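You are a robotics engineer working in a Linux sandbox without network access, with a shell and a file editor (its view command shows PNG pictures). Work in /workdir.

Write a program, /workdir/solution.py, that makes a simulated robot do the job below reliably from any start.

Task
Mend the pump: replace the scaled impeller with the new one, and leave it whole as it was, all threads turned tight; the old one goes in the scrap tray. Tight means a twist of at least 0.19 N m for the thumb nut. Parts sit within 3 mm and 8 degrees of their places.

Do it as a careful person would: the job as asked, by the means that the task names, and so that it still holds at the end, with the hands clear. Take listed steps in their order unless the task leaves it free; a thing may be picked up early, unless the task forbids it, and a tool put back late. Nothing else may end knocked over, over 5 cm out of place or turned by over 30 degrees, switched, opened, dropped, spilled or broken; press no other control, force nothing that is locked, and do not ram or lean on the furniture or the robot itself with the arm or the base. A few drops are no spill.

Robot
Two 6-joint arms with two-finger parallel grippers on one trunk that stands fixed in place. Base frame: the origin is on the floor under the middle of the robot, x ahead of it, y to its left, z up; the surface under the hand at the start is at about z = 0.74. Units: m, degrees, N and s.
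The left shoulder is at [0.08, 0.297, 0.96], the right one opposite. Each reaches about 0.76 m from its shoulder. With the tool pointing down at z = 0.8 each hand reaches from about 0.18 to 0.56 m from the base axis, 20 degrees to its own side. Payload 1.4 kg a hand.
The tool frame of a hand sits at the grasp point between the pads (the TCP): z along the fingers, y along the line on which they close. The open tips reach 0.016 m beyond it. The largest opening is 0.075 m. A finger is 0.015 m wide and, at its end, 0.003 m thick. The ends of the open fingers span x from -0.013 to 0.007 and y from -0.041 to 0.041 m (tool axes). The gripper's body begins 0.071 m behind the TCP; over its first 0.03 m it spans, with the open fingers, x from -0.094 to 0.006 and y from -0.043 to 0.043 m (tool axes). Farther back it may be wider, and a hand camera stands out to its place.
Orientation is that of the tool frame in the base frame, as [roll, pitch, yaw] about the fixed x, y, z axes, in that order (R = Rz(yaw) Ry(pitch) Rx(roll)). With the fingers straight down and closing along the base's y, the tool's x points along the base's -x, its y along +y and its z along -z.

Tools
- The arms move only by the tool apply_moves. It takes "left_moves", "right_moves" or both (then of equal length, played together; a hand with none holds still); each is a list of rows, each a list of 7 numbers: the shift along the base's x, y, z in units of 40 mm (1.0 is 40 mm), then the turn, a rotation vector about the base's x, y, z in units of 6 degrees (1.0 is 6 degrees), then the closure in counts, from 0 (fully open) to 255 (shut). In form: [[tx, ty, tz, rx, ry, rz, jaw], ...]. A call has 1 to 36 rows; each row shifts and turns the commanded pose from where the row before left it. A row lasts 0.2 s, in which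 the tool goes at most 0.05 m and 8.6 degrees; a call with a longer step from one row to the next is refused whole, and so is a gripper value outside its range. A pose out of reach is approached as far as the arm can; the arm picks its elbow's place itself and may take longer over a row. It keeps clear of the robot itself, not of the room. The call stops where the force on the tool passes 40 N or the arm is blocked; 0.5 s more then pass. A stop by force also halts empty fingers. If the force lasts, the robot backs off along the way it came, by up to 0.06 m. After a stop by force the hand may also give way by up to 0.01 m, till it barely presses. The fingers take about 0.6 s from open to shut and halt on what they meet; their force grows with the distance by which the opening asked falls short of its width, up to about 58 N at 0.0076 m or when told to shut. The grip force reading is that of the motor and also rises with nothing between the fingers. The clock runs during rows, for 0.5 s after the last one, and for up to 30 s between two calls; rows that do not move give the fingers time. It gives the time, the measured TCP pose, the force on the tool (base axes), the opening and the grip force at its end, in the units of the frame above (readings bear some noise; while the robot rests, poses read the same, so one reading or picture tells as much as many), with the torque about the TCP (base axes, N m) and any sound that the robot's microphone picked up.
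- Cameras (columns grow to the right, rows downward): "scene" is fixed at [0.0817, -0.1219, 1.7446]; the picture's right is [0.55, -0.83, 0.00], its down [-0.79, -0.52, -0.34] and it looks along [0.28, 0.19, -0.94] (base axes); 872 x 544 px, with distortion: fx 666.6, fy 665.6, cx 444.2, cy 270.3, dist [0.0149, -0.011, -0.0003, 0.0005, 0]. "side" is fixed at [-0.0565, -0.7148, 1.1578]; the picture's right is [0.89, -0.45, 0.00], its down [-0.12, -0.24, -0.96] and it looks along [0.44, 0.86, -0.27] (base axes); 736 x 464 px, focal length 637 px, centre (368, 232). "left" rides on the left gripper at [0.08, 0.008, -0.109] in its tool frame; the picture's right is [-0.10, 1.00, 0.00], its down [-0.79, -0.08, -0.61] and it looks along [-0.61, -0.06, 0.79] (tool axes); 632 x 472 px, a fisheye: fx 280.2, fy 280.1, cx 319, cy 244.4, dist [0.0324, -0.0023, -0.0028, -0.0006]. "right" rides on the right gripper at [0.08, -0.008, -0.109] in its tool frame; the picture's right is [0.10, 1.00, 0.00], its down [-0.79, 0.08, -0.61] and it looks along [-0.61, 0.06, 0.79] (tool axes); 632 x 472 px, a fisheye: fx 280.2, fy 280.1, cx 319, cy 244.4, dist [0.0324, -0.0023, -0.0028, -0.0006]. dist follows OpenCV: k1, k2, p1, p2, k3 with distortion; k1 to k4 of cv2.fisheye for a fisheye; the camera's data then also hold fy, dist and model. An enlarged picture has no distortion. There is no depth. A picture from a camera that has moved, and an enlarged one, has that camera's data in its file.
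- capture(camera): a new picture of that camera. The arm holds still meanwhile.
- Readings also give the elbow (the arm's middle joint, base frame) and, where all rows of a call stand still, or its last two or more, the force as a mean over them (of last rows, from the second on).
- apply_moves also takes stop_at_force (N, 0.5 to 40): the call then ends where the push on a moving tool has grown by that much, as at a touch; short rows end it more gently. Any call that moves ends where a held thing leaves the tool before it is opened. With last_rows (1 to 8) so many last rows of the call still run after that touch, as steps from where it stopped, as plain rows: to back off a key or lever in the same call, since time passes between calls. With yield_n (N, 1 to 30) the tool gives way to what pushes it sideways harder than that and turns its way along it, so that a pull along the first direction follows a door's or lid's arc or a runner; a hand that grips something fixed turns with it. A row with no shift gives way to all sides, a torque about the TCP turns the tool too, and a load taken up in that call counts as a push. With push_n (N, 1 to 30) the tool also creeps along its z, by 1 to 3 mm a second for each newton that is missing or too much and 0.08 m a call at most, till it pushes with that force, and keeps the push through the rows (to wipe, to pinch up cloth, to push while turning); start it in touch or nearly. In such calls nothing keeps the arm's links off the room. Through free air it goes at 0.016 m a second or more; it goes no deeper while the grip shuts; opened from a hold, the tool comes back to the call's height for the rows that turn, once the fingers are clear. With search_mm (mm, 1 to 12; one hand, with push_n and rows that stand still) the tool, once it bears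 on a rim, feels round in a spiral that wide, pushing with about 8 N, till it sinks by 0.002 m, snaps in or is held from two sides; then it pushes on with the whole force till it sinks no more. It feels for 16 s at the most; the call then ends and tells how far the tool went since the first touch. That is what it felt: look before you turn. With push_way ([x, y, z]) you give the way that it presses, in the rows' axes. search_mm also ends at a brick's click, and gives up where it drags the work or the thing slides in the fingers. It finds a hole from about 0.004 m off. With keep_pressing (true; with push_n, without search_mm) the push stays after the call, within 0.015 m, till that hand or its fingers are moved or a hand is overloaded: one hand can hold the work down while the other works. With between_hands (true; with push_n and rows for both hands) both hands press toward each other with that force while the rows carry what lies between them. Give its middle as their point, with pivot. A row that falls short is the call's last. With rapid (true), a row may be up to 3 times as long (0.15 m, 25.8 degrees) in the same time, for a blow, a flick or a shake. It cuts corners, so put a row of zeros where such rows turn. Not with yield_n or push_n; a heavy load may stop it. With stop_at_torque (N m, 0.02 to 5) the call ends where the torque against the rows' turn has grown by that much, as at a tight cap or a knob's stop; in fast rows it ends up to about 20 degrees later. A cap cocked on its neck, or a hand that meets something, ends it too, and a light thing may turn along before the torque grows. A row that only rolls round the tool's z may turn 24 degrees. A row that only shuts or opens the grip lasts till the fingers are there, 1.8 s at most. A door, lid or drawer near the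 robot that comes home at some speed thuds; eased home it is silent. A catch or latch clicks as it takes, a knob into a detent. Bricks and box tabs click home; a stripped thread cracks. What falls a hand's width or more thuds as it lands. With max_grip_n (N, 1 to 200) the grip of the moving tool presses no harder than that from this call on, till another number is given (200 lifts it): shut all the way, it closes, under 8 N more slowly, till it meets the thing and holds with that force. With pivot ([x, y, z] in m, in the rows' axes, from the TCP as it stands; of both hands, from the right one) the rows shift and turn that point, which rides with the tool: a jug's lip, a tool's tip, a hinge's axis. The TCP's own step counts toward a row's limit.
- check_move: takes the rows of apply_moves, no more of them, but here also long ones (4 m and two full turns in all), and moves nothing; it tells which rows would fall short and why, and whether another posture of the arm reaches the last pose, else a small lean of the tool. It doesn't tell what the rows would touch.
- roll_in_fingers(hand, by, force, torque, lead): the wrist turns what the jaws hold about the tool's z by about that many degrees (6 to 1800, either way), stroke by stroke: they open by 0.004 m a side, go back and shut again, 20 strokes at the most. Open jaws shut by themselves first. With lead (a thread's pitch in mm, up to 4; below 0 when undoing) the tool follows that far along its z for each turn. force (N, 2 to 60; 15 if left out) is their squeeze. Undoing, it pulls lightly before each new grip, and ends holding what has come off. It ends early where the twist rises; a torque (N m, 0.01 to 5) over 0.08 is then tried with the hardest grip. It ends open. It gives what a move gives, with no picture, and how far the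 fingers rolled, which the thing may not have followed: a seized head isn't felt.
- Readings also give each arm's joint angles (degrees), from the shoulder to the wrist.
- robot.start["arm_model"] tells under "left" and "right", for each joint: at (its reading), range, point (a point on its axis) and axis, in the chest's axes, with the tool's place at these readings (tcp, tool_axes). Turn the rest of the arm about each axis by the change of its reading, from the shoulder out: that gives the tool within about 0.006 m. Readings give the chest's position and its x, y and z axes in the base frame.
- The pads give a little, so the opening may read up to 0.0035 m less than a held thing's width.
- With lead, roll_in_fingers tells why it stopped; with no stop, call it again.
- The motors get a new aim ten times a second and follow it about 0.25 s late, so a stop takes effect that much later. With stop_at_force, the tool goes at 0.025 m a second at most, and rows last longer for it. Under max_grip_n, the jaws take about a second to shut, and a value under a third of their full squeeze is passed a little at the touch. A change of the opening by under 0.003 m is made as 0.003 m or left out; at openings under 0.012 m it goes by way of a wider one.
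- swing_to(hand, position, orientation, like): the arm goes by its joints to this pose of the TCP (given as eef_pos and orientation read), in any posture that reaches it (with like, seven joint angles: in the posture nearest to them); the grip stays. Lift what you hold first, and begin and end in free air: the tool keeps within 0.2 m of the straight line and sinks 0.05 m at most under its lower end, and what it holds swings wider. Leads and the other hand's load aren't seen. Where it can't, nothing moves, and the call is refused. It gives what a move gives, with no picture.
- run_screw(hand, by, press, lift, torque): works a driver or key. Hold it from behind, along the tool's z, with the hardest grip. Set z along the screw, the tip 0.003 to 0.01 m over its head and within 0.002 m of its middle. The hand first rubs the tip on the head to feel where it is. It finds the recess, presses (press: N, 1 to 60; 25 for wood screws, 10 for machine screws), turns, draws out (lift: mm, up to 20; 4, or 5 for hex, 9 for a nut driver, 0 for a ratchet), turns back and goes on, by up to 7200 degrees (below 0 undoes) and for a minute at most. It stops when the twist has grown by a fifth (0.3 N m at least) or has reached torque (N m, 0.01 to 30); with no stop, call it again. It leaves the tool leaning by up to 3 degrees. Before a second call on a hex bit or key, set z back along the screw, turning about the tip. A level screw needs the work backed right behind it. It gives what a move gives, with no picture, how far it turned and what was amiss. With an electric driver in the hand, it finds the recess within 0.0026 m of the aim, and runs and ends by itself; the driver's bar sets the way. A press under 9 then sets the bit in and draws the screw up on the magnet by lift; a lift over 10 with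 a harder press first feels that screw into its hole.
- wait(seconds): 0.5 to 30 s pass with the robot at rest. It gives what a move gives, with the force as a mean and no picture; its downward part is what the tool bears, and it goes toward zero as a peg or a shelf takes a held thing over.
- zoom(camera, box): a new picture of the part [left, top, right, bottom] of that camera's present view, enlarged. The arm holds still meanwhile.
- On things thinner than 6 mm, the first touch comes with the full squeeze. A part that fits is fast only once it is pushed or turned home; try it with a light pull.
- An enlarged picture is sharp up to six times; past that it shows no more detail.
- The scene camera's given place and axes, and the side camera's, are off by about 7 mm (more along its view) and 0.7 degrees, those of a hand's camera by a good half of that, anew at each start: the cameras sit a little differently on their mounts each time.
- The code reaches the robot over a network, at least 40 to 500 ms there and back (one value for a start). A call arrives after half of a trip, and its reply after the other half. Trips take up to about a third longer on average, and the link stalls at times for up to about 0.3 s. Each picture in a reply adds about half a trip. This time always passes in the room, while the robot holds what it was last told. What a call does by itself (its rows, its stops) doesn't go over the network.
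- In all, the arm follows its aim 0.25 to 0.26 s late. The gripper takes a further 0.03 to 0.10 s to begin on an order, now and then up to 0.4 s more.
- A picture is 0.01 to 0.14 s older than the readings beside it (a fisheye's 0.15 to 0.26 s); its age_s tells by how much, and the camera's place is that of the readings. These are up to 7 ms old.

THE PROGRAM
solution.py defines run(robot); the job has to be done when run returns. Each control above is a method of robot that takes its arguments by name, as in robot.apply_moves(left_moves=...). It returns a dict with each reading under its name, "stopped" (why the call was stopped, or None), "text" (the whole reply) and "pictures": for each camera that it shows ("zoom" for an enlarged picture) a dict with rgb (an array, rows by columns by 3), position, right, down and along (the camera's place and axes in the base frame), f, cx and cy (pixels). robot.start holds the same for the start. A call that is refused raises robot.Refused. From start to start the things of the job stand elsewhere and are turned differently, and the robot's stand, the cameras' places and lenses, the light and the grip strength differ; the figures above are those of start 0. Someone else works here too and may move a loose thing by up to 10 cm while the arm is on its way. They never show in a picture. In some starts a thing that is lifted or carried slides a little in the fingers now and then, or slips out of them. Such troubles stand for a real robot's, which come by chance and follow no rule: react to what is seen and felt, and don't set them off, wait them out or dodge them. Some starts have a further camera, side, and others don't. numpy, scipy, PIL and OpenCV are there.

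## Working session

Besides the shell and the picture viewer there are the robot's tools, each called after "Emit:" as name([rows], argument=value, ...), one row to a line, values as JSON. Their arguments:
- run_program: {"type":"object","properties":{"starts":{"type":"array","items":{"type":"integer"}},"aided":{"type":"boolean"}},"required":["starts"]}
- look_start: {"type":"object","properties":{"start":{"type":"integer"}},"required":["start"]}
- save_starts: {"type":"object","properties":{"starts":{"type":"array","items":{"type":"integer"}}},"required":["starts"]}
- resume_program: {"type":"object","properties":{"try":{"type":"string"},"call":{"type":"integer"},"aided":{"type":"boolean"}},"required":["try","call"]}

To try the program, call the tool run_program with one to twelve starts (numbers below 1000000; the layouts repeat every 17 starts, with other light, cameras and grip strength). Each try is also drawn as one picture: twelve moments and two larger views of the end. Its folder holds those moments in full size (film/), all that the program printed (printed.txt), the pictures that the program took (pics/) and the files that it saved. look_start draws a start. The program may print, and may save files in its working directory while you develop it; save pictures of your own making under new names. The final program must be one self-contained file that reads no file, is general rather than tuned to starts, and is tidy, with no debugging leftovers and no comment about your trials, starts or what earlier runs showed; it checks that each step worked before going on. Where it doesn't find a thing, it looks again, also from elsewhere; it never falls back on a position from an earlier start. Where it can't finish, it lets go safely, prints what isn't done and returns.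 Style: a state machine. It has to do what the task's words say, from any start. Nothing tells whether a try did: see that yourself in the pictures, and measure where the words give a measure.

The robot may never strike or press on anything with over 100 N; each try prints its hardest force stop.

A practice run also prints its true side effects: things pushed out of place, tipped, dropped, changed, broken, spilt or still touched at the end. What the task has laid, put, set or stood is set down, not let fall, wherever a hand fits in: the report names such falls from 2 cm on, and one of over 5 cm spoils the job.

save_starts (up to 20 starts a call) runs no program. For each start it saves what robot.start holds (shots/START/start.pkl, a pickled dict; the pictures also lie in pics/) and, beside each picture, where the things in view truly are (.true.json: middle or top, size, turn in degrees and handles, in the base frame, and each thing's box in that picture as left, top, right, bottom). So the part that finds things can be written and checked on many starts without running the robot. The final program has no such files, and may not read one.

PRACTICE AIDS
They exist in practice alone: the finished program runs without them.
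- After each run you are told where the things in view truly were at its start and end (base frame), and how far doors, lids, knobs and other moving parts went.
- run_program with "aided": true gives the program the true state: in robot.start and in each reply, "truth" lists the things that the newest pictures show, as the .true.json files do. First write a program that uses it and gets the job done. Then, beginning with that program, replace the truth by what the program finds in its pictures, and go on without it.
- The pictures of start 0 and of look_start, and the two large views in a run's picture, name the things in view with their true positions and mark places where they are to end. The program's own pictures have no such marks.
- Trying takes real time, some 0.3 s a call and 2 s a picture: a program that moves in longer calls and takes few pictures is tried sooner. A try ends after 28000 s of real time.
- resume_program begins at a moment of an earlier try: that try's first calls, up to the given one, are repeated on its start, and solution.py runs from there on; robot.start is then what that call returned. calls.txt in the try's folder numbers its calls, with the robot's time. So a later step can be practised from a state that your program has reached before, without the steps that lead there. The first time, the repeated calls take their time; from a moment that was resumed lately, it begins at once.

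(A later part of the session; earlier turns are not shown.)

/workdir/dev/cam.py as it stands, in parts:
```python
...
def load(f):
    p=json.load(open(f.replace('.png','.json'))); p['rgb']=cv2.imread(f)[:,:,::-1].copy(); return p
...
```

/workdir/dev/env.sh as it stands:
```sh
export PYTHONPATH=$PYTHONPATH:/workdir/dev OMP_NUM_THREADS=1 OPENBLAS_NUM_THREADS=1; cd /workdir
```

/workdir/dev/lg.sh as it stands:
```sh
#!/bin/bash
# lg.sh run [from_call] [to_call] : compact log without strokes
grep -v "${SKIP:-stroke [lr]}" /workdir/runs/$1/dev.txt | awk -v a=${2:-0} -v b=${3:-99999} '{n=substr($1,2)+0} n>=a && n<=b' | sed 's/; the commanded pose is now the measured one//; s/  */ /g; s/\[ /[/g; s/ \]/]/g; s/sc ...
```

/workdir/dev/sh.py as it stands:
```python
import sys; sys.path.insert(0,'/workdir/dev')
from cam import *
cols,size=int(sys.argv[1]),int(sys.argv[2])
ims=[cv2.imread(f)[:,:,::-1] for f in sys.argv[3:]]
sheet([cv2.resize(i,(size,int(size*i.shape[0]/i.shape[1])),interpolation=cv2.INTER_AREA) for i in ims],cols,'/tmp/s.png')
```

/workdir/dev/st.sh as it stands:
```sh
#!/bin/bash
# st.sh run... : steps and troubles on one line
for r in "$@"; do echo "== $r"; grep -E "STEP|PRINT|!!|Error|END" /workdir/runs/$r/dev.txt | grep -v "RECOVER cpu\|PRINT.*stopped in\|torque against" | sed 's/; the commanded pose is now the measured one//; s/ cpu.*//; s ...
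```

Emit:
run_program(starts=[2,4,5,6,8,9], aided=true)

```text
start 2: the program ran to its end; ended at 472 s after 215 calls; force stops 0; side effects: none; picture: runs/026_start2/film.png
truly, at the start (base frame, m): new impeller middle [0.325, -0.17, 0.752], turned 114.0 degrees; pump housing middle [0.446, -0.005, 0.851], turned -90.0 degrees; thumb nut middle [0.46, 0.049, 0.864], turned -90.0 degrees; thumb nut middle [0.46, -0.059, 0.864], turned -90.0 degrees; scaled impeller middle [0.46, -0.005, 0.839], turned -90.0 degrees; pump scrap top [0.46, 0.163, 0.744], turned -92.0 degrees; scrap tray middle [0.46, 0.163, 0.752], turned -92.0 degrees; red plug middle [0.239, -0.324, 0.748], turned 0.0 degrees; blue plug middle [0.327, -0.334, 0.748], turned 0.0 degrees; green plug middle [0.371, -0.349, 0.748], turned 0.0 degrees; white plug middle [0.283, -0.369, 0.748], turned 0.0 degrees; yellow plug middle [0.195, -0.354, 0.748], turned 0.0 degrees; bearing ring middle [0.495, 0.3, 0.746], turned 90.0 degrees; strainer basket middle [0.575, 0.292, 0.767], turned -65.0 degrees; short spray arm middle [0.56, 0.377, 0.753], turned -1.0 degrees
truly, at the end (base frame, m): new impeller middle [0.252, -0.232, 0.752], turned 114.0 degrees; pump housing middle [0.242, 0.02, 0.771], turned -60.0 degrees; thumb nut middle [0.341, 0.111, 0.748], turned -131.0 degrees; thumb nut middle [0.325, -0.077, 0.748], turned -115.0 degrees; scaled impeller middle [0.461, 0.163, 0.756], turned -62.0 degrees; pump scrap top [0.46, 0.163, 0.744], turned -92.0 degrees; red plug middle [0.239, -0.324, 0.748], turned 0.0 degrees; yellow plug middle [0.195, -0.354, 0.748], turned 0.0 degrees; blue plug middle [0.327, -0.334, 0.748], turned 0.0 degrees; white plug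 middle [0.283, -0.369, 0.748], turned 0.0 degrees; green plug middle [0.371, -0.349, 0.748], turned 0.0 degrees; bearing ring middle [0.495, 0.3, 0.746], turned 90.0 degrees; short spray arm middle [0.56, 0.377, 0.753], turned -1.0 degrees

start 4: the program ran to its end; ended at 816 s after 411 calls; force stops 0; side effects: none; picture: runs/026_start4/film.png
truly, at the start (base frame, m): new impeller middle [0.431, -0.151, 0.752], turned -160.0 degrees; pump housing middle [0.446, -0.005, 0.851], turned -90.0 degrees; thumb nut middle [0.46, 0.049, 0.864], turned -90.0 degrees; thumb nut middle [0.46, -0.059, 0.864], turned -90.0 degrees; scaled impeller middle [0.46, -0.005, 0.839], turned -90.0 degrees; pump scrap top [0.46, 0.163, 0.744], turned -92.0 degrees; white plug middle [0.283, -0.369, 0.748], turned 0.0 degrees; yellow plug middle [0.195, -0.354, 0.748], turned 0.0 degrees; red plug middle [0.239, -0.324, 0.748], turned 0.0 degrees; blue plug middle [0.327, -0.334, 0.748], turned 0.0 degrees; green plug middle [0.371, -0.349, 0.748], turned 0.0 degrees; scrap tray middle [0.46, 0.163, 0.752], turned -92.0 degrees; bearing ring middle [0.495, 0.3, 0.746], turned 90.0 degrees
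truly, at the end (base frame, m): new impeller middle [0.46, -0.005, 0.839], turned 180.0 degrees; pump housing middle [0.446, -0.004, 0.851], turned -90.0 degrees; thumb nut middle [0.46, 0.049, 0.864], turned -154.0 degrees; thumb nut middle [0.46, -0.059, 0.864], turned -91.0 degrees; scaled impeller middle [0.461, 0.165, 0.756], turned -61.0 degrees; pump scrap top [0.46, 0.163, 0.744], turned -92.0 degrees; white plug middle [0.283, -0.369, 0.748], turned 0.0 degrees; yellow plug middle [0.195, -0.354, 0.748], turned 0.0 degrees; red plug middle [0.239, -0.324, 0.748], turned 0.0 degrees; blue plug middle [0.327, -0.334, 0.748], turned 0.0 degrees; green plug middle [0.371, -0.349, 0.748], turned 0.0 degrees; bearing ring middle [0.495, 0.3, 0.746], turned 90.0 degrees; short spray arm middle [0.56, 0.377, 0.753], turned -1.0 degrees

start 5: the program ran to its end; ended at 764 s after 426 calls; force stops 0; side effects: none; picture: runs/026_start5/film.png
truly, at the start (base frame, m): new impeller middle [0.525, -0.189, 0.752], turned 132.0 degrees; pump housing middle [0.446, -0.005, 0.851], turned -90.0 degrees; thumb nut middle [0.46, 0.049, 0.864], turned -90.0 degrees; thumb nut middle [0.46, -0.059, 0.864], turned -90.0 degrees; scaled impeller middle [0.46, -0.005, 0.839], turned -90.0 degrees; pump scrap top [0.46, 0.163, 0.744], turned -92.0 degrees; scrap tray middle [0.46, 0.163, 0.752], turned -92.0 degrees; red plug middle [0.239, -0.324, 0.748], turned 0.0 degrees; blue plug middle [0.327, -0.334, 0.748], turned 0.0 degrees; green plug middle [0.371, -0.349, 0.748], turned 0.0 degrees; white plug middle [0.283, -0.369, 0.748], turned 0.0 degrees; yellow plug middle [0.195, -0.354, 0.748], turned 0.0 degrees; bearing ring middle [0.495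, 0.3, 0.746], turned 90.0 degrees; strainer basket middle [0.575, 0.292, 0.767], turned -65.0 degrees; short spray arm middle [0.56, 0.377, 0.753], turned -1.0 degrees
truly, at the end (base frame, m): new impeller middle [0.46, -0.005, 0.839], turned 179.0 degrees; pump housing middle [0.447, -0.005, 0.851], turned -90.0 degrees; thumb nut middle [0.46, 0.049, 0.864], turned -153.0 degrees; thumb nut middle [0.46, -0.059, 0.864], turned -119.0 degrees; scaled impeller middle [0.46, 0.162, 0.756], turned -62.0 degrees; pump scrap top [0.46, 0.163, 0.744], turned -92.0 degrees; white plug middle [0.283, -0.369, 0.748], turned 0.0 degrees; yellow plug middle [0.195, -0.354, 0.748], turned 0.0 degrees; red plug middle [0.239, -0.324, 0.748], turned 0.0 degrees; blue plug middle [0.327, -0.334, 0.748], turned 0.0 degrees; green plug middle [0.371, -0.349, 0.748], turned 0.0 degrees; bearing ring middle [0.495, 0.3, 0.746], turned 90.0 degrees; short spray arm middle [0.56, 0.377, 0.753], turned -1.0 degrees; strainer basket middle [0.575, 0.292, 0.767], turned -65.0 degrees

start 6: the program ran to its end; ended at 853 s after 401 calls; force stops 0; side effects: none; picture: runs/026_start6/film.png
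truly, at the start (base frame, m): new impeller middle [0.509, -0.142, 0.752], turned 35.0 degrees; pump housing middle [0.446, -0.005, 0.851], turned -90.0 degrees; thumb nut middle [0.46, 0.049, 0.864], turned -90.0 degrees; thumb nut middle [0.46, -0.059, 0.864], turned -90.0 degrees; scaled impeller middle [0.46, -0.005, 0.839], turned -90.0 degrees; pump scrap top [0.46, 0.163, 0.744], turned -92.0 degrees; white plug middle [0.283, -0.369, 0.748], turned 0.0 degrees; yellow plug middle [0.195, -0.354, 0.748], turned 0.0 degrees; red plug middle [0.239, -0.324, 0.748], turned 0.0 degrees; blue plug middle [0.327, -0.334, 0.748], turned 0.0 degrees; green plug middle [0.371, -0.349, 0.748], turned 0.0 degrees; scrap tray middle [0.46, 0.163, 0.752], turned -92.0 degrees; bearing ring middle [0.495, 0.3, 0.746], turned 90.0 degrees
truly, at the end (base frame, m): new impeller middle [0.46, -0.005, 0.839], turned 90.0 degrees; pump housing middle [0.447, -0.005, 0.851], turned -90.0 degrees; thumb nut middle [0.46, 0.049, 0.864], turned -153.0 degrees; thumb nut middle [0.46, -0.059, 0.864], turned -118.0 degrees; scaled impeller middle [0.461, 0.164, 0.756], turned -62.0 degrees; pump scrap top [0.46, 0.163, 0.744], turned -92.0 degrees; white plug middle [0.283, -0.369, 0.748], turned 0.0 degrees; yellow plug middle [0.195, -0.354, 0.748], turned 0.0 degrees; red plug middle [0.239, -0.324, 0.748], turned 0.0 degrees; blue plug middle [0.327, -0.334, 0.748], turned 0.0 degrees; green plug middle [0.371, -0.349, 0.748], turned 0.0 degrees; bearing ring middle [0.495, 0.3, 0.746], turned 90.0 degrees; short spray arm middle [0.56, 0.377, 0.753], turned -1.0 degrees

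start 8: the program ran to its end; ended at 715 s after 362 calls; force stops 1, the hardest at 40 N; side effects: none; picture: runs/026_start8/film.png
truly, at the start (base frame, m): new impeller middle [0.36, 0.019, 0.752], turned 79.0 degrees; pump housing middle [0.446, 0.045, 0.851], turned -90.0 degrees; thumb nut middle [0.46, 0.099, 0.864], turned -90.0 degrees; thumb nut middle [0.46, -0.009, 0.864], turned -90.0 degrees; scaled impeller middle [0.46, 0.045, 0.839], turned -90.0 degrees; pump scrap top [0.46, 0.213, 0.744], turned -92.0 degrees; green plug middle [0.371, -0.299, 0.748], turned 0.0 degrees; blue plug middle [0.327, -0.284, 0.748], turned 0.0 degrees; white plug middle [0.283, -0.319, 0.748], turned 0.0 degrees; red plug middle [0.239, -0.274, 0.748], turned 0.0 degrees; yellow plug middle [0.195, -0.304, 0.748], turned 0.0 degrees; scrap tray middle [0.46, 0.213, 0.752], turned -92.0 degrees; bearing ring middle [0.495, 0.35, 0.746], turned 90.0 degrees; strainer basket middle [0.575, 0.342, 0.767], turned -65.0 degrees; leaflet middle [0.663, -0.016, 0.873], turned -87.0 degrees; wiring chart middle [0.744, -0.5, 0.873], turned -90.0 degrees
truly, at the end (base frame, m): new impeller middle [0.46, 0.045, 0.839], turned 90.0 degrees; pump housing middle [0.446, 0.045, 0.851], turned -91.0 degrees; thumb nut middle [0.46, 0.099, 0.864], turned -165.0 degrees; thumb nut middle [0.327, -0.032, 0.748], turned -174.0 degrees; scaled impeller middle [0.461, 0.213, 0.756], turned -62.0 degrees; pump scrap top [0.46, 0.213, 0.744], turned -92.0 degrees; blue plug middle [0.327, -0.284, 0.748], turned 0.0 degrees; red plug middle [0.239, -0.274, 0.748], turned 0.0 degrees; green plug middle [0.371, -0.299, 0.748], turned 0.0 degrees; scrap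 tray middle [0.46, 0.213, 0.752], turned -92.0 degrees; white plug middle [0.283, -0.319, 0.748], turned 0.0 degrees; yellow plug middle [0.195, -0.304, 0.748], turned 0.0 degrees; leaflet middle [0.663, -0.016, 0.873], turned -87.0 degrees; bearing ring middle [0.495, 0.35, 0.746], turned 90.0 degrees; short spray arm middle [0.56, 0.427, 0.753], turned -1.0 degrees; strainer basket middle [0.575, 0.342, 0.767], turned -65.0 degrees

start 9: the program ran to its end; ended at 806 s after 399 calls; force stops 0; side effects: none; picture: runs/026_start9/film.png
truly, at the start (base frame, m): new impeller middle [0.357, -0.19, 0.752], turned 68.0 degrees; pump housing middle [0.446, -0.005, 0.851], turned -90.0 degrees; thumb nut middle [0.46, 0.049, 0.864], turned -90.0 degrees; thumb nut middle [0.46, -0.059, 0.864], turned -90.0 degrees; scaled impeller middle [0.46, -0.005, 0.839], turned -90.0 degrees; pump scrap top [0.46, 0.163, 0.744], turned -92.0 degrees; red plug middle [0.239, -0.324, 0.748], turned 0.0 degrees; blue plug middle [0.327, -0.334, 0.748], turned 0.0 degrees; green plug middle [0.371, -0.349, 0.748], turned 0.0 degrees; white plug middle [0.283, -0.369, 0.748], turned 0.0 degrees; yellow plug middle [0.195, -0.354, 0.748], turned 0.0 degrees; scrap tray middle [0.46, 0.163, 0.752], turned -92.0 degrees; bearing ring middle [0.495, 0.3, 0.746], turned 90.0 degrees
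truly, at the end (base frame, m): new impeller middle [0.46, -0.005, 0.839], turned 90.0 degrees; pump housing middle [0.446, -0.005, 0.851], turned -90.0 degrees; thumb nut middle [0.46, 0.049, 0.864], turned -159.0 degrees; thumb nut middle [0.46, -0.059, 0.864], turned -91.0 degrees; scaled impeller middle [0.46, 0.164, 0.756], turned -62.0 degrees; pump scrap top [0.46, 0.163, 0.744], turned -92.0 degrees; white plug middle [0.283, -0.369, 0.748], turned 0.0 degrees; yellow plug middle [0.195, -0.354, 0.748], turned 0.0 degrees; red plug middle [0.239, -0.324, 0.748], turned 0.0 degrees; blue plug middle [0.327, -0.334, 0.748], turned 0.0 degrees; green plug middle [0.371, -0.349, 0.748], turned 0.0 degrees; bearing ring middle [0.495, 0.3, 0.746], turned 90.0 degrees; short spray arm middle [0.56, 0.377, 0.753], turned -1.0 degrees
```

```bash
cd /workdir; dev/st.sh 026_start2 026_start4 026_start5 026_start6 026_start8 026_start9
```

```text
== 026_start2
c0 FIND_PUMP | c4 FIND_PARTS | c10 CALIBRATE | c33 UNSCREW_NUT | c76 UNSCREW_NUT | c122 LIFT_HOUSING | c138 SCRAP_OLD | c164 FIT_NEW | c169 !new impeller is not where it was | c170 FIND_PARTS | c173 FIT_NEW | c175 !new impeller is not where it was | c176 FIND_PARTS | c179 FIT_NEW | c186 !fingers did not close on new impeller | c187 FIND_PARTS | c190 FIT_NEW | c197 !fingers did not close on new impeller | c198 FIND_PARTS | c201 FIT_NEW | c203 !new impeller is not where it was | c204 FIND_PARTS | c207 FIT_NEW | c209 !new impeller is not where it was | c210 FIND_PARTS | c213 FIT_NEW | c215 !new impeller is not where it was | 
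== 026_start4
c0 FIND_PUMP | c4 FIND_PARTS | c7 CALIBRATE | c30 UNSCREW_NUT | c76 UNSCREW_NUT | c120 LIFT_HOUSING | c136 SCRAP_OLD | c158 FIT_NEW | c193 FIT_HOUSING | c238 START_NUT | c281 TIGHTEN_NUT | c313 !! (left hand): torque grew by amount asked | c320 START_NUT | c352 TIGHTEN_NUT | c384 !! (right hand): torque grew by amount asked | c393 TIGHTEN_NUT | c407 INSPECT | c407 FIND_PARTS | c411 END DONE | 
== 026_start5
c0 FIND_PUMP | c4 FIND_PARTS | c7 CALIBRATE | c30 UNSCREW_NUT | c75 UNSCREW_NUT | c118 LIFT_HOUSING | c134 SCRAP_OLD | c158 FIT_NEW | c193 FIT_HOUSING | c236 START_NUT | c302 TIGHTEN_NUT | c335 !! (left hand): torque grew by amount asked | c343 START_NUT | c368 TIGHTEN_NUT | c401 !! (right hand): torque grew by amount asked | c410 TIGHTEN_NUT | c422 INSPECT | c422 FIND_PARTS | c426 END DONE | 
== 026_start6
c0 FIND_PUMP | c4 FIND_PARTS | c10 CALIBRATE | c33 UNSCREW_NUT | c77 UNSCREW_NUT | c120 LIFT_HOUSING | c138 SCRAP_OLD | c162 FIT_NEW | c187 FIT_HOUSING | c227 START_NUT | c260 TIGHTEN_NUT | c293 !! (left hand): torque grew by amount asked | c301 START_NUT | c341 TIGHTEN_NUT | c373 !! (right hand): torque grew by amount asked | c381 TIGHTEN_NUT | c393 INSPECT | c393 FIND_PARTS | c401 END DONE | 
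== 026_start8
c0 FIND_PUMP | c4 FIND_PARTS | c7 CALIBRATE | c30 UNSCREW_NUT | c73 UNSCREW_NUT | c81 !a pose is out of reach | c82 UNSCREW_NUT | c126 LIFT_HOUSING | c145 SCRAP_OLD | c166 FIT_NEW | c170 !new impeller is not where it was | c171 FIND_PARTS | c174 FIT_NEW | c202 !! (left hand): force on tool passed its limit at 40 N (readings  | c206 FIT_HOUSING | c263 START_NUT | c288 TIGHTEN_NUT | c321 !! (left hand): torque grew by amount asked | c329 START_NUT | c336 !! (right hand): held thing left tool | c337 FIND_PARTS | c340 START_NUT | c342 !thumb nut is not where it was | c343 FIND_PARTS | c350 START_NUT | c352 !thumb nut is not where it was | c353 FIND_PARTS | c360 START_NUT | c362 !thumb nut is not where it was | 
== 026_start9
c0 FIND_PUMP | c4 FIND_PARTS | c7 CALIBRATE | c30 UNSCREW_NUT | c75 UNSCREW_NUT | c112 !a pose is out of reach | c112 UNSCREW_NUT | c121 LIFT_HOUSING | c137 SCRAP_OLD | c158 FIT_NEW | c181 !! (right hand): arm was blocked | c185 FIT_HOUSING | c224 START_NUT | c253 TIGHTEN_NUT | c286 !! (left hand): torque grew by amount asked | c295 START_NUT | c339 TIGHTEN_NUT | c372 !! (right hand): torque grew by amount asked | c381 TIGHTEN_NUT | c395 INSPECT | c395 FIND_PARTS | c399 END DONE | 
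```

```bash
cd /workdir; dev/lg.sh 026_start2 163 215; echo; dev/lg.sh 026_start8 328 362
```

```text
c164 spot scaled impeller 0.90 n 198 [1.9 169.8 4.1] lean 0.3 yaw 28.5 TRUE [1. 168. 4.] tilt 0 yaw 28.0
c164 STEP 7 FIT_NEW cpu 34
c167 spot new impeller 0.97 n 121 [-161.2 -188.8 -0.2] lean 0.4 yaw 24.4 TRUE [-182. -204. 0.] tilt 0 yaw 205.0
c167 pick r new impeller False tip [-131.7 -162.9 63.6] yaw 68.4 p 20.1 w 29.9 F [1. -0. 3.] plan [-134.8 -164.3 16.]
c169 spot new impeller TROUBLE 0.29 n 146 None TRUE [-208. -227. 0.] tilt 0 yaw 204.0
c169 pick r new impeller TROUBLE tip [-162.8 -188.2 61.6] yaw -20.3 p 19.5 w 29.9 F [0. -0. 2.] plan [-160.2 -189. 16.5]
c169 PRINT FIT_NEW: the new impeller is not where it was
c169 STEP 8 RECOVER cpu 40
c170 STEP 9 FIND_PARTS cpu 40
c173 find new impeller scene 0.90 n 216 [-208.5 -227.5 -0.8] lean 0.2 yaw 24.1 TRUE [-208. -227. 0.] tilt 0 yaw 204.0 cpu 3.8
c173 STEP 10 FIT_NEW cpu 45
c175 spot new impeller TROUBLE 0.60 n 201 None TRUE [-208. -227. 0.] tilt 0 yaw 204.0
c175 pick r new impeller TROUBLE tip [-208.9 -225.8 59.7] yaw -20.9 p 19.8 w 29.9 F [1. -1. 4.] plan [-207.4 -227.9 15.9]
c175 PRINT FIT_NEW: the new impeller is not where it was
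c175 STEP 11 RECOVER cpu 55
c176 STEP 12 FIND_PARTS cpu 55
c179 find new impeller scene 0.91 n 216 [-208.6 -227.6 -1.1] lean 0.2 yaw 24.1 TRUE [-208. -227. 0.] tilt 0 yaw 204.0 cpu 3.9
c179 STEP 13 FIT_NEW cpu 59
c181 spot new impeller 0.91 n 204 [-207.4 -229.7 0.1] lean 0.1 yaw 24.2 TRUE [-208. -227. 0.] tilt 0 yaw 204.0
c186 pick r new impeller TROUBLE tip [-206.6 -230.5 33.8] yaw -20.8 p 19.9 w 0.0 F [0. 0. 2.] plan [-207.5 -228. 15.6]
c186 PRINT FIT_NEW: the fingers did not close on the new impeller
c186 STEP 14 RECOVER cpu 60
c187 STEP 15 FIND_PARTS cpu 60
c190 find new impeller scene 0.90 n 216 [-208.5 -227.5 -0.8] lean 0.2 yaw 24.1 TRUE [-208. -227. 0.] tilt 0 yaw 204.0 cpu 3.9
c190 STEP 16 FIT_NEW cpu 65
c192 spot new impeller 0.97 n 203 [-207.4 -230. 0.2] lean 0.2 yaw 24.0 TRUE [-208. -227. 0.] tilt 0 yaw 204.0
c197 pick r new impeller TROUBLE tip [-212.1 -234.3 35.6] yaw -21.1 p 20.2 w 0.0 F [1. 0. 1.] plan [-207.5 -227.9 15.9]
c197 PRINT FIT_NEW: the fingers did not close on the new impeller
c197 STEP 17 RECOVER cpu 66
c198 STEP 18 FIND_PARTS cpu 66
c201 find new impeller scene 0.90 n 216 [-208.6 -227.6 -1.2] lean 0.2 yaw 24.1 TRUE [-208. -227. 0.] tilt 0 yaw 204.0 cpu 3.9
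c201 STEP 19 FIT_NEW cpu 70
c203 spot new impeller TROUBLE 0.43 n 204 None TRUE [-208. -227. 0.] tilt 0 yaw 204.0
c203 pick r new impeller TROUBLE tip [-221.5 -230.6 74.4] yaw -20.9 p 19.9 w 29.9 F [1. 1. 2.] plan [-207.5 -228.1 15.5]
c203 PRINT FIT_NEW: the new impeller is not where it was
c203 STEP 20 RECOVER cpu 78
c204 STEP 21 FIND_PARTS cpu 78
c207 find new impeller scene 0.90 n 216 [-208.6 -227.6 -1.1] lean 0.2 yaw 24.1 TRUE [-208. -227. 0.] tilt 0 yaw 204.0 cpu 3.9
c207 STEP 22 FIT_NEW cpu 82
c209 spot new impeller TROUBLE 0.45 n 202 None TRUE [-208. -227. 0.] tilt 0 yaw 204.0
c209 pick r new impeller TROUBLE tip [-219.6 -230.1 71.3] yaw -21.2 p 19.6 w 29.9 F [1. -1. 4.] plan [-207.5 -228. 15.6]
c209 PRINT FIT_NEW: the new impeller is not where it was
c209 STEP 23 RECOVER cpu 89
c210 STEP 24 FIND_PARTS cpu 89
c213 find new impeller scene 0.90 n 216 [-208.5 -227.5 -0.9] lean 0.2 yaw 24.1 TRUE [-208. -227. 0.] tilt 0 yaw 204.0 cpu 3.9
c213 STEP 25 FIT_NEW cpu 93
c215 spot new impeller TROUBLE 0.39 n 203 None TRUE [-208. -227. 0.] tilt 0 yaw 204.0
c215 pick r new impeller TROUBLE tip [-219.3 -231.6 70.1] yaw -21.2 p 19.9 w 29.9 F [0. 1. 4.] plan [-207.5 -228. 15.8]
c215 PRINT FIT_NEW: the new impeller is not where it was

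c328 sight l True 0.85 n 548 [0.4 -0. -0.4 0. 0.1 0.3]
c329 spot nut 0.98 n 90 [-0.6 53.9 116.5] lean 0.4 yaw -120.1 TRUE [0. 54. 116.] tilt 0 yaw -75.0
c329 STEP 17 START_NUT cpu 65
c332 spot nut 0.99 n 89 [-123.5 -113.3 -1.7] lean 0.5 yaw -74.9 TRUE [-124. -115. 0.] tilt 0 yaw -20.0
c335 pick r nut True tip [-122.4 -112.1 4.1] yaw 45.2 p 14.9 w 24.6 F [0. -1. 2.] plan [-122.2 -113.2 4.8]
c336 !! stopped in row 4 (right hand): the held thing left the tool None
c336 STEP 18 RECOVER cpu 68
c337 STEP 19 FIND_PARTS cpu 68
c340 find nut scene 0.83 n 79 [-133.4 -77. 0.] lean 0.7 yaw -0.0 TRUE [-133. -77. 0.] tilt 180 yaw -84.0 cpu 1.2
c340 STEP 20 START_NUT cpu 70
c342 spot nut TROUBLE 0.61 n 90 None TRUE [0. 54. 116.] tilt 0 yaw -75.0
c342 pick r nut TROUBLE tip [-132.5 -75.1 55.1] yaw 44.7 p 15.1 w 38.0 F [-0. -0. 2.] plan [-132.5 -76. 5.7]
c342 PRINT START_NUT: the nut is not where it was
c342 STEP 21 RECOVER cpu 74
c343 STEP 22 FIND_PARTS cpu 74
c350 find nut scene 0.82 n 79 [-133.6 -77.2 -0.1] lean 1.4 yaw 0.1 TRUE [-133. -77. 0.] tilt 180 yaw -84.0 cpu 18.1
c350 STEP 23 START_NUT cpu 92
c352 spot nut TROUBLE 0.59 n 91 None TRUE [0. 54. 116.] tilt 0 yaw -75.0
c352 pick r nut TROUBLE tip [-132.8 -75.7 49.6] yaw 45.0 p 15.4 w 38.0 F [-1. -2. 3.] plan [-132.5 -76.1 5.5]
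c352 PRINT START_NUT: the nut is not where it was
c352 STEP 24 RECOVER cpu 96
c353 STEP 25 FIND_PARTS cpu 96
c360 find nut scene 0.84 n 79 [-133.6 -77.1 -0.] lean 1.3 yaw -0.7 TRUE [-133. -77. 0.] tilt 180 yaw -84.0 cpu 15.1
c360 STEP 26 START_NUT cpu 111
c362 spot nut TROUBLE 0.66 n 90 None TRUE [0. 54. 116.] tilt 0 yaw -75.0
c362 pick r nut TROUBLE tip [-133.7 -72.8 53.2] yaw 44.3 p 15.1 w 38.0 F [1. -1. 3.] plan [-132.6 -76.1 5.6]
c362 PRINT START_NUT: the nut is not where it was
```

```bash
cd /workdir; cat src/c_vision.py
```

```text
# ---------------------------------------------------------------- pictures

# Mean and spread of each colour, as the logarithms of brightness, red / green and
# green / blue, counted from the bench top's.
COLOURS = {
    "wood": ((0.0, -0.01, 0.01), (0.50, 0.06, 0.09)),
    "brown": ((-0.55, 0.05, 0.08), (0.30, 0.06, 0.09)),
    "black": ((-1.2, -0.18, -0.27), (0.40, 0.10, 0.12)),
    "white": ((0.15, -0.17, -0.23), (0.45, 0.06, 0.08)),
    "brass": ((-0.35, 0.08, 0.60), (0.55, 0.14, 0.24)),
    "red": ((-0.65, 0.85, -0.25), (0.50, 0.35, 0.20)),
}


def tints(rgb):
    logs = np.log(cv2.GaussianBlur(rgb.astype(np.float32), (0, 0), 0.8) + 6)
    return np.stack([logs.mean(axis=-1), logs[..., 0] - logs[..., 1], logs[..., 1] - logs[..., 2]], -1)


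def camera_pose(picture):
    axes = np.array([picture["right"], picture["down"], picture["along"]]).T
    return pose(picture["position"], Rotation.from_matrix(axes).as_matrix())


def sample(image, pixels):
    """Bilinear values of an image at an array of (column, row) pairs."""
    flat = (pixels.reshape(-1, 2) - 0.5).astype(np.float32)
    lookup = np.resize(flat, (len(flat) // 1024 + 1, 1024, 2))
    values = cv2.remap(image, lookup, None, cv2.INTER_LINEAR, borderMode=cv2.BORDER_REPLICATE)
    return values.reshape(-1, *image.shape[2:])[:len(flat)].reshape(pixels.shape[:-1] + image.shape[2:])


class View:
    """A picture, the pose of its camera, and the colour that the bench has in that camera."""

    def __init__(self, picture, frame, bench=None):
        self.picture, self.frame, self.bench = picture, frame, bench
        self.size = np.array(picture["rgb"].shape[1::-1])
        self.smooth = cv2.GaussianBlur(picture["rgb"].astype(np.float32), (0, 0), 0.8)
        self.shares = None

    @property
    def eye(self):
        return self.frame[:3, 3]

    def project(self, points):
        picture = self.picture
        x, y, z = np.moveaxis((np.asarray(points) - self.eye) @ self.frame[:3, :3], -1, 0)
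        if picture.get("model") == "fisheye":
            off_axis = np.hypot(x, y) + 1e-12
            angle = np.arctan2(off_axis, z)
            scale = angle * np.polyval([*picture["dist"][::-1], 1], angle ** 2) / off_axis
            x, y = x * scale, y * scale
        else:
            x, y = x / np.maximum(z, MM), y / np.maximum(z, MM)
            if picture.get("model") == "radial":
                k1, k2, p1, p2, k3 = picture["dist"]
                square = np.minimum(x * x + y * y, 2)
                scale = np.polyval([k3, k2, k1, 1], square)
                x, y = (x * scale + 2 * p1 * x * y + p2 * (square + 2 * x * x),
                        y * scale + 2 * p2 * x * y + p1 * (square + 2 * y * y))
        return np.stack([picture["cx"] + picture["f"] * x,
                         picture["cy"] + picture.get("fy", picture["f"]) * y], -1)

    def contains(self, pixels, border=4):
        return ((pixels > border) & (pixels < self.size - border)).all(axis=-1)

    def pixels_per_metre(self, point):
        along = unit(point - self.eye)
        across = unit(np.cross(along, self.frame[:3, 1]))
        return norm(self.project(point + MM * across) - self.project(point)) / MM

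    def share(self, colour):
        """For each pixel, how likely it is to show that colour."""
        if self.shares is None:
            tint = tints(self.picture["rgb"]) - self.bench
            odds = {name: np.exp(-0.5 * (((tint - mean) / spread) ** 2).sum(axis=-1))
                    for name, (mean, spread) in COLOURS.items()}
            total = sum(odds.values()) + 0.01
            self.shares = {name: (odd / total).astype(np.float32) for name, odd in odds.items()}
        return self.shares[colour]

    def bench_colour(self, points):
        """The commonest warm colour among these points on the bench."""
        pixels = self.project(points)
        tint = sample(tints(self.picture["rgb"]), pixels[self.contains(pixels)])
        return np.median(tint[tint[:, 1] + tint[:, 2] > 0.3], axis=0)

    def box_round(self, centre, radius):
        along = unit(centre - self.eye)
        across = unit(np.cross(along, self.frame[:3, 1]))
        pixels = self.project(centre + radius * around(12) @ np.array([across, np.cross(along, across)]))
        low = np.clip(pixels.min(axis=0), 0, self.size - 40)
        return [int(v) for v in (*low, *np.clip(pixels.max(axis=0), low + 40, self.size))]


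# ---------------------------------------------------------------- fitting a model to pictures

class Edges:
    """Points of an outline, and the steps in colour that a picture has across each of them."""

    def __init__(self, view, points, directions, trust, reach, sides=()):
        self.view, self.points, self.trust = view, points, trust
        self.pixels = view.project(points)
        along = unit(view.project(points + 0.1 * MM * directions) - self.pixels)
        self.across = along[:, ::-1] * (-1, 1)
        steps = np.arange(-int(reach) - 2, int(reach) + 3.0)
        line = self.pixels[:, None] + steps[:, None] * self.across[:, None]
        profile = sum(sample(view.smooth, line + k * along[:, None]) for k in (-1.5, 0, 1.5)) / 3
        slope = norm(profile[:, 2:] - profile[:, :-2]) / 2
        before, peak, after = slope[:, :-2], slope[:, 1:-1], slope[:, 2:]
        self.offsets = steps[2:-2] + np.clip(
            (before - after) / 2 / np.minimum(before - 2 * peak + after, -1e-6), -0.5, 0.5)
        self.strength = np.where((peak > before) & (peak >= after) & (peak > 1.2), np.minimum(peak, 25), 0)
        for sign, colours in zip((1, -1), sides):
            for colour in COLOURS.keys() & set(colours):
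                chosen = colours == colour
                beside = line[chosen, 2:-2] + 3 * sign * self.across[chosen, None]
                self.strength[chosen] *= 0.3 + 0.7 * sample(view.share(colour), beside)

    def match(self, points, tolerance):
        """Distance in pixels from each moved point to its edge, and the weight that it gets."""
        moved = ((self.view.project(points) - self.pixels) * self.across).sum(axis=1)
        misses = self.offsets - moved[:, None]
        best = (np.sqrt(self.strength) * np.exp(-0.5 * (misses / tolerance) ** 2)).argmax(axis=1)
        rows = np.arange(len(points))
        miss, strength = misses[rows, best], self.strength[rows, best]
        return miss, np.minimum(strength / 6, 1) / (1 + (miss / tolerance / 0.6) ** 2) ** 2

    def contrast(self, points):
        """How strong the picture's edges are within half a millimetre of the moved points: 0 to 1."""
        if not len(points):
            return 0.0
        moved = ((self.view.project(points) - self.pixels) * self.across).sum(axis=1)
        tolerance = max(0.5 * MM * self.view.pixels_per_metre(points.mean(axis=0)), 1)
        near = np.exp(-0.5 * ((self.offsets - moved[:, None]) / tolerance) ** 2)
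        return (self.strength / 25 * near).max(axis=1) @ self.trust / self.trust.sum()

    def slopes(self, points, pivot):
        """Pixels across the edge for each part of a small motion about the pivot."""
        pixels = self.view.project(points)
        shift = np.array([((self.view.project(points + 1e-5 * axis) - pixels) * self.across).sum(axis=1)
                          for axis in (X, Y, Z)]).T / 1e-5
        return np.hstack([shift, np.cross(points - pivot, shift)])


def model_edges(view, solids, frame, others, reach):
    """The edges of a model that this view can see."""
    eye, scene = view.eye, [(solids, frame), *others]
    outlines = [(solid, *solid.outline(apply(inverse(frame), eye))) for solid in solids if solid.trust]
    points = apply(frame, np.vstack([outline[1] for outline in outlines]))
    directions = np.vstack([outline[2] for outline in outlines]) @ frame[:3, :3].T
    trust = np.concatenate([np.full(len(outline[1]), outline[0].trust) for outline in outlines])
    distance, rays = norm(points - eye), unit(points - eye)
    aside = unit(np.cross(rays, directions)) * (
        2.0 / view.pixels_per_metre(points.mean(axis=0)) / norm(points.mean(axis=0) - eye))
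    depth, colour = cast(scene, eye, unit(np.vstack([rays + aside, rays - aside, rays + aside / 20, rays - aside / 20])))
    depth, colour = depth.reshape(4, -1) - distance, colour.reshape(4, -1)
    cover = cast(others, eye, unit(np.vstack([rays + 2.5 * aside, rays - 2.5 * aside])))[0].reshape(2, -1)
    seen = ((depth[2:].max(axis=0) > -0.5 * MM) & (depth[:2].min(axis=0) > -12 * MM)
            & (cover.min(axis=0) > distance - 3 * MM) & view.contains(view.project(points)))
    trust = trust * np.where(colour[0] != colour[1], 1, np.where(depth[:2].max(axis=0) > 3 * MM, 0.5, 0.25))
    return Edges(view, points[seen], directions[seen], trust[seen], reach, colour[:2, seen])


def about(pivot, step):
    """A motion that turns about the pivot and shifts."""
    return nudged(pose(pivot), step) @ pose(-pivot)


class Fit:
    """A model's pose and that pose's information.

    score is the share of the model's edges that the pictures show; merit also counts their contrast.
    """

    def __init__(self, frame, score=0.0, merit=0.0, information=None, points=0.0):
        self.frame, self.score, self.merit = frame, score, merit
        self.information, self.points = information, points


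MERIT = attrgetter("merit")


def fit_edges(views, edges_at, guess, spread, pivot, frame, ranges):
    """Moves a model until its edges lie on those of the pictures, holding it near the guess.

    edges_at(view, frame, reach) gives the model's edges; ranges are search widths in mm.
    """
    prior = np.diag(1 / np.square(spread)) if np.ndim(spread) == 1 else np.linalg.inv(spread)
    handle = inverse(guess) @ pose(pivot)
    for width in ranges:
        reaches = [max(width * MM * view.pixels_per_metre(frame[:3, 3] + 0.01 * Z), 2 + 1.5 * width)
                   for view in views]
        found = [edges_at(view, frame, reach) for view, reach in zip(views, reaches)]
        motion = np.eye(4)
        for _ in range(5):
            centre = (motion @ frame @ handle)[:3, 3]
            information, pull = np.zeros((6, 6)), np.zeros(6)
            agreeing = total = 0.0
            for edges, reach in zip(found, reaches):
                points = apply(motion, edges.points)
                miss, weight = edges.match(points, 0.4 * reach)
                slopes = edges.slopes(points, centre)
                weighted = slopes.T * weight * edges.trust / (0.4 * reach) ** 2
                information, pull = information + weighted @ slopes, pull + weighted @ miss
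                agreeing += edges.trust @ ((np.abs(miss) < 0.45 * reach) & (weight > 0.06))
                total += edges.trust.sum()
            astray = difference(motion @ frame @ handle, pose(pivot))
            motion = about(centre, np.linalg.solve(information + prior, pull - prior @ astray)) @ motion
        frame = motion @ frame
    score = agreeing / max(total, 1e-6)
    return Fit(frame, score, score + found[0].contrast(apply(motion, found[0].points)), information, total)


def colour_spots(view, solids, frame, others, across):
    """Visible points on a model and just round it, their colours, and +1 on it or -1 beside it."""
    corners = apply(frame, np.vstack([solid.corners for solid in solids]))
    centre = (corners.min(axis=0) + corners.max(axis=0)) / 2
    along = unit(centre - view.eye)
    right = unit(np.cross(along, view.frame[:3, 1]))
    axes = np.array([right, np.cross(along, right)])
    flat = (corners - view.eye) @ axes.T / ((corners - view.eye) @ along)[:, None]
    border = 0.15 * np.ptp(flat, axis=0).mean()
    mesh = np.meshgrid(*np.linspace(flat.min(axis=0) - border, flat.max(axis=0) + border, across).T)
    rays = unit(along + np.stack(mesh, -1).reshape(-1, 2) @ axes)
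    depth, colour = cast([(solids, frame)], view.eye, rays)
    cover, backdrop = cast(others, view.eye, rays)
    on = np.isfinite(depth)
    names = [name for name in colour[on] if name in COLOURS and name != "wood"]
    main = max(sorted(set(names)), key=names.count) if names else "wood"
    near = cv2.dilate(on.reshape(across, across).astype(np.uint8), np.ones((5, 5), np.uint8)).ravel() > 0
    depth = np.where(on, depth, norm(centre - view.eye))
    keep = near & (cover > depth) & np.where(on, np.isin(colour, list(COLOURS)), backdrop != main)
    weight = np.where(on, np.where(colour == "wood", 0.2, 1.0), -0.5)
    return (view.eye + rays * depth[:, None])[keep], np.where(on, colour, main)[keep], weight[keep]


def edge_maps(view, tolerance):
    """For eight directions, how clearly an edge runs across it within so many pixels of each pixel."""
    dx, dy = (cv2.Sobel(view.smooth, cv2.CV_32F, k, 1 - k) / 8 for k in (1, 0))
    disc = cv2.getStructuringElement(cv2.MORPH_ELLIPSE, (2 * int(tolerance) + 1,) * 2)
    slopes = [norm(dx * np.float32(np.cos(angle)) + dy * np.float32(np.sin(angle)))
              for angle in np.arange(8) * np.pi / 8]
    maps = [cv2.dilate(np.clip((slopes[k] - 2 * slopes[k - 4] - 1) / 4, 0, 1), disc) for k in range(8)]
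    return [cv2.GaussianBlur(maps[k] - 0.5 * maps[k - 4], (0, 0), 0.5 + tolerance / 2) for k in range(8)]


class Template:
    """What a model in one pose looks like, for trying it quickly in many poses near that one."""

    def __init__(self, view, maps, solids, frame, others, across):
        self.view, self.maps = view, maps
        self.spots, self.colours, self.weight = colour_spots(view, solids, frame, others, across)
        edges = model_edges(view, solids, frame, others, 1)
        chosen = slice(None, None, len(edges.points) // (6 * across) + 1)
        self.points, self.trust = edges.points[chosen], edges.trust[chosen]
        self.directions = np.round(np.arctan2(*edges.across[chosen].T[::-1]) / (np.pi / 8)).astype(int) % 8

    def merit(self, move):
        """How well the picture's colours and edges suit it; move turns points into one row of points per pose."""
        view, pixels = self.view, self.view.project(move(self.spots))
        share = np.zeros(pixels.shape[:2])
        for colour in set(self.colours):
            share[:, self.colours == colour] = sample(view.share(colour), pixels[:, self.colours == colour])
        inside = view.contains(pixels, 1)
        seen = np.maximum(inside @ np.abs(self.weight), 0.6 * np.abs(self.weight).sum() + 1e-6)
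        merit = ((2 * share - 1) * inside) @ self.weight / seen
        for k in set(self.directions):
            pixels = view.project(move(self.points[self.directions == k]))
            merit += ((sample(self.maps[k], pixels) * view.contains(pixels))
                      @ self.trust[self.directions == k] / self.trust.sum())
        return merit


def fit_roughly(view, solids, guess, spread, pivot, others):
    """A rough pose, from a shrinking random search for the one that best suits colours and edges."""
    maps = edge_maps(view, 0.8 * MM * view.pixels_per_metre(guess[:3, 3]))
    template = Template(view, maps, solids, guess, others, 20 + len(solids) // 2)
    random = np.random.default_rng(0)
    covariance = np.diag(np.square(spread)) if np.ndim(spread) == 1 else spread
    prior, mean = np.linalg.inv(covariance), np.zeros(6)
    for count in [800] + [150] * 8:
        steps = random.multivariate_normal(mean, covariance, count)
        turns = Rotation.from_rotvec(steps[:, 3:]).as_matrix().transpose(0, 2, 1)
        merit = template.merit(lambda points: (points - pivot) @ turns + pivot + steps[:, None, :3])
        best = steps[np.argsort(merit - 0.003 * ((steps @ prior) * steps).sum(axis=1))[-15:]]
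        covariance = 0.3 * covariance + 0.7 * (best - mean).T @ (best - mean) / len(best)
        mean = best.mean(axis=0)
    return about(pivot, mean) @ guess


def locate(view, solids, guess, spread, others=(), pivot=None, riders=(), close=False):
    """The pose of a model near a guess. others may hide it, and so may riders, which move with it.

    Unless the guess is known to be close, a rough search gives a second start for the fit.
    """
    def hiding(frame):
        return [*others, *((body, frame @ inverse(guess) @ place) for body, place in riders)]

    def fit_from(start, *ranges):
        return fit_edges([view], lambda _, frame, reach: model_edges(view, solids, frame, hiding(frame), reach),
                         guess, spread, pivot, start, ranges)

    pivot = guess[:3, 3] if pivot is None else pivot
    if close:
        return fit_from(guess, 1.2, 0.7)
    fit = fit_from(guess, 3.0, 2.0, 1.2, 0.7)
    if fit.score < 0.88:
        rough = fit_roughly(view, solids, guess, spread, pivot, hiding(guess))
        fit = max(fit, fit_from(rough, 2.0, 1.2, 0.7, 0.7), key=MERIT)
    return fit


def locate_fingers(views, widths):
    """The pose of the tool in views that are given in its own supposed frame."""
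    def edges_at(view, frame, reach):
        points, directions = finger_outline(widths[views.index(view)], view.eye)
        points = apply(frame, points)
        seen = view.contains(view.project(points))
        return Edges(view, points[seen], directions[seen] @ frame[:3, :3].T, np.ones(seen.sum()), reach)

    random = np.random.default_rng(0)
    mean, covariance = np.zeros(3), np.eye(3) * (5 * MM) ** 2
    for count in [600] + [150] * 5:
        shifts, contrast = random.multivariate_normal(mean, covariance, count), 0
        for view in views:
            edges = edges_at(view, np.eye(4), 1)
            pixels = view.project(edges.points + shifts[:, None])
            contrast += np.abs(sample(view.share("black"), pixels + 4 * edges.across)
                               - sample(view.share("black"), pixels - 4 * edges.across)).sum(axis=1)
        best = shifts[np.argsort(contrast)[-12:]]
        covariance = 0.2 * covariance + 0.8 * (best - mean).T @ (best - mean) / len(best)
        mean = best.mean(axis=0)
    return fit_edges(views, edges_at, np.eye(4), [5 * MM] * 3 + [0.3 * DEG] * 3, views[0].eye,
                     pose(mean), (2.0, 1.0, 0.5))
```

```bash
cd /workdir; . dev/env.sh; python - <<'E'
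import pickle
L=pickle.load(open('runs/026_start2/calls.pkl','rb'))
for n,name,kw,rep in L:
    if n in (174,182,183,184,185): print(n,name,len(kw.get('right_moves',[])),[k for k in rep if k not in('text','truth')][:3],rep['text'][:900].replace('\n',' | '),'\n')
E
python dev/sh.py 2 630 runs/026_start2/ov/0175_spot.jpg runs/026_start2/ov/0169_spot.jpg runs/026_start8/ov/0340_find.jpg runs/026_start8/ov/0342_spot.jpg
```

```text
174 apply_moves 14 ['stopped', 't', 'left_eef_pos'] t: 369.8 | left_eef_pos: [0.2332, 0.5063, 0.9944] | left_orientation: [179.1, 11.2, -132.9] | left_force: [-1.6, -2.1, -2.4] | left_wrist_torque: [0.07, -0.02, 0.08] | left_width: 0.0299 | left_grasp_force: 0.0 | left_joint angles: [-49.4, -1.3, 0.0, 101.8, 68.4, 90.4, -2.2] | left_elbow: [0.0689, 0.3102, 1.224] | right_eef_pos: [0.2455, -0.2302, 0.8108] | right_orientation: [-178.0, 16.5, 161.2] | right_force: [0.9, -0.9, 3.5] | right_wrist_torque: [0.02, 0.13, 0.05] | right_width: 0.0299 | right_grasp_force: 0.2 | right_joint angles: [22.9, -5.3, 0.0, 150.7, 23.5, 102.4, 40.8] | right_elbow: [0.056, -0.3019, 1.223] | right joints allow a turn about the tool's z of: [80.0, -120.0] | chest position: [0.0001, 0.0002, 0.9599] | chest axes: [[1.0, 0.0, 0.0], [0.0, 1.0, 0.0], [0.0, 0.0, 1.0]] 

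182 apply_moves 2 ['stopped', 't', 'left_eef_pos'] t: 395.3 | left_eef_pos: [0.2334, 0.5065, 0.9949] | left_orientation: [179.1, 11.2, -132.9] | left_force: [-0.6, -1.8, -1.3] | left_wrist_torque: [0.05, 0.02, 0.0] | left_width: 0.0299 | left_grasp_force: 0.0 | left_joint angles: [-49.4, -1.3, 0.0, 101.6, 68.4, 90.4, -2.2] | left_elbow: [0.0689, 0.311, 1.2241] | right_eef_pos: [0.2483, -0.2347, 0.7865] | right_orientation: [-177.9, 16.4, 161.1] | right_force: [0.1, 1.1, 3.4] | right_wrist_torque: [0.02, 0.1, -0.05] | right_width: 0.0299 | right_grasp_force: 0.0 | right_joint angles: [21.3, 0.6, 0.0, 153.1, 15.0, 102.1, 39.3] | right_elbow: [0.0811, -0.2919, 1.2239] | right hand out of reach, approached as far as the arm can: row 2 (row 2: the arm would meet the robot's body; short by 0.005 m and 0.0 degrees) | right joints allow a turn about the tool's z of: [0.0, -120.0] | chest position: [0.0001, 0.0002, 0.9599] | chest axes: [[1.0, 0.0, 0.0], [0.0, 1.0, 0.0], [0.0, 0.0, 1.0 

183 apply_moves 1 ['stopped', 't', 'left_eef_pos'] t: 396.2 | left_eef_pos: [0.2334, 0.5065, 0.9949] | left_orientation: [179.1, 11.2, -132.8] | left_force: [-0.3, -1.2, -0.8] | left_wrist_torque: [0.06, 0.02, 0.02] | left_width: 0.0299 | left_grasp_force: 0.1 | left_joint angles: [-49.4, -1.3, 0.0, 101.6, 68.4, 90.4, -2.2] | left_elbow: [0.0689, 0.311, 1.2241] | right_eef_pos: [0.2482, -0.2347, 0.7865] | right_orientation: [-177.9, 16.4, 161.1] | right_force: [0.2, 2.3, 3.6] | right_wrist_torque: [-0.01, 0.07, -0.02] | right_width: 0.0299 | right_grasp_force: 0.1 | right_joint angles: [21.3, 0.6, 0.0, 153.1, 15.0, 102.1, 39.3] | right_elbow: [0.0811, -0.2919, 1.2239] | right hand out of reach, approached as far as the arm can: row 1 (row 1: the arm would meet the robot's body; short by 0.016 m and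 0.0 degrees) | right joints allow a turn about the tool's z of: [0.0, -120.0] | chest position: [0.0001, 0.0002, 0.9599] | chest axes: [[1.0, 0.0, 0.0], [0.0, 1.0, 0.0], [0.0, 0.0,  

184 apply_moves 1 ['stopped', 't', 'left_eef_pos'] t: 397.1 | left_eef_pos: [0.2334, 0.5065, 0.9949] | left_orientation: [179.2, 11.2, -132.8] | left_force: [-0.3, -0.4, -1.0] | left_mean force: [-1.07, -1.13, -0.97] | left_wrist_torque: [0.06, -0.02, 0.02] | left_width: 0.0299 | left_grasp_force: 0.0 | left_joint angles: [-49.4, -1.3, 0.0, 101.6, 68.4, 90.4, -2.2] | left_elbow: [0.0689, 0.311, 1.2241] | right_eef_pos: [0.2482, -0.2348, 0.7865] | right_orientation: [-177.9, 16.4, 161.1] | right_force: [-0.7, 2.0, 2.3] | right_mean force: [-0.3, 1.08, 2.25] | right_wrist_torque: [0.04, 0.05, -0.05] | right_width: 0.0299 | right_grasp_force: 0.0 | right_joint angles: [21.3, 0.6, 0.0, 153.1, 15.0, 102.1, 39.3] | right_elbow: [0.0811, -0.2919, 1.2239] | right joints allow a turn about the tool's z of: [0.0, -120.0] | chest position: [0.0001, 0.0002, 0.9599] | chest axes: [[1.0, 0.0, 0.0], [0.0, 1.0, 0.0], [0.0, 0.0, 1.0]] 

185 apply_moves 1 ['stopped', 't', 'left_eef_pos'] t: 397.9 | left_eef_pos: [0.2334, 0.5065, 0.9949] | left_orientation: [179.2, 11.2, -132.8] | left_force: [-1.1, -1.3, -0.3] | left_mean force: [-0.75, -1.27, -0.89] | left_wrist_torque: [0.07, 0.04, 0.0] | left_width: 0.0299 | left_grasp_force: 0.0 | left_joint angles: [-49.4, -1.3, 0.0, 101.6, 68.4, 90.4, -2.2] | left_elbow: [0.0689, 0.311, 1.2241] | right_eef_pos: [0.2481, -0.2348, 0.7864] | right_orientation: [-177.9, 16.4, 161.1] | right_force: [-0.9, 1.6, 2.4] | right_mean force: [-0.16, 0.92, 2.42] | right_wrist_torque: [0.01, 0.04, -0.05] | right_width: 0.0299 | right_grasp_force: 0.0 | right_joint angles: [21.3, 0.6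, 0.0, 153.1, 15.0, 102.2, 39.3] | right_elbow: [0.0811, -0.2919, 1.2239] | right joints allow a turn about the tool's z of: [0.0, -120.0] | chest position: [0.0001, 0.0002, 0.9599] | chest axes: [[1.0, 0.0, 0.0], [0.0, 1.0, 0.0], [0.0, 0.0, 1.0]] 
```

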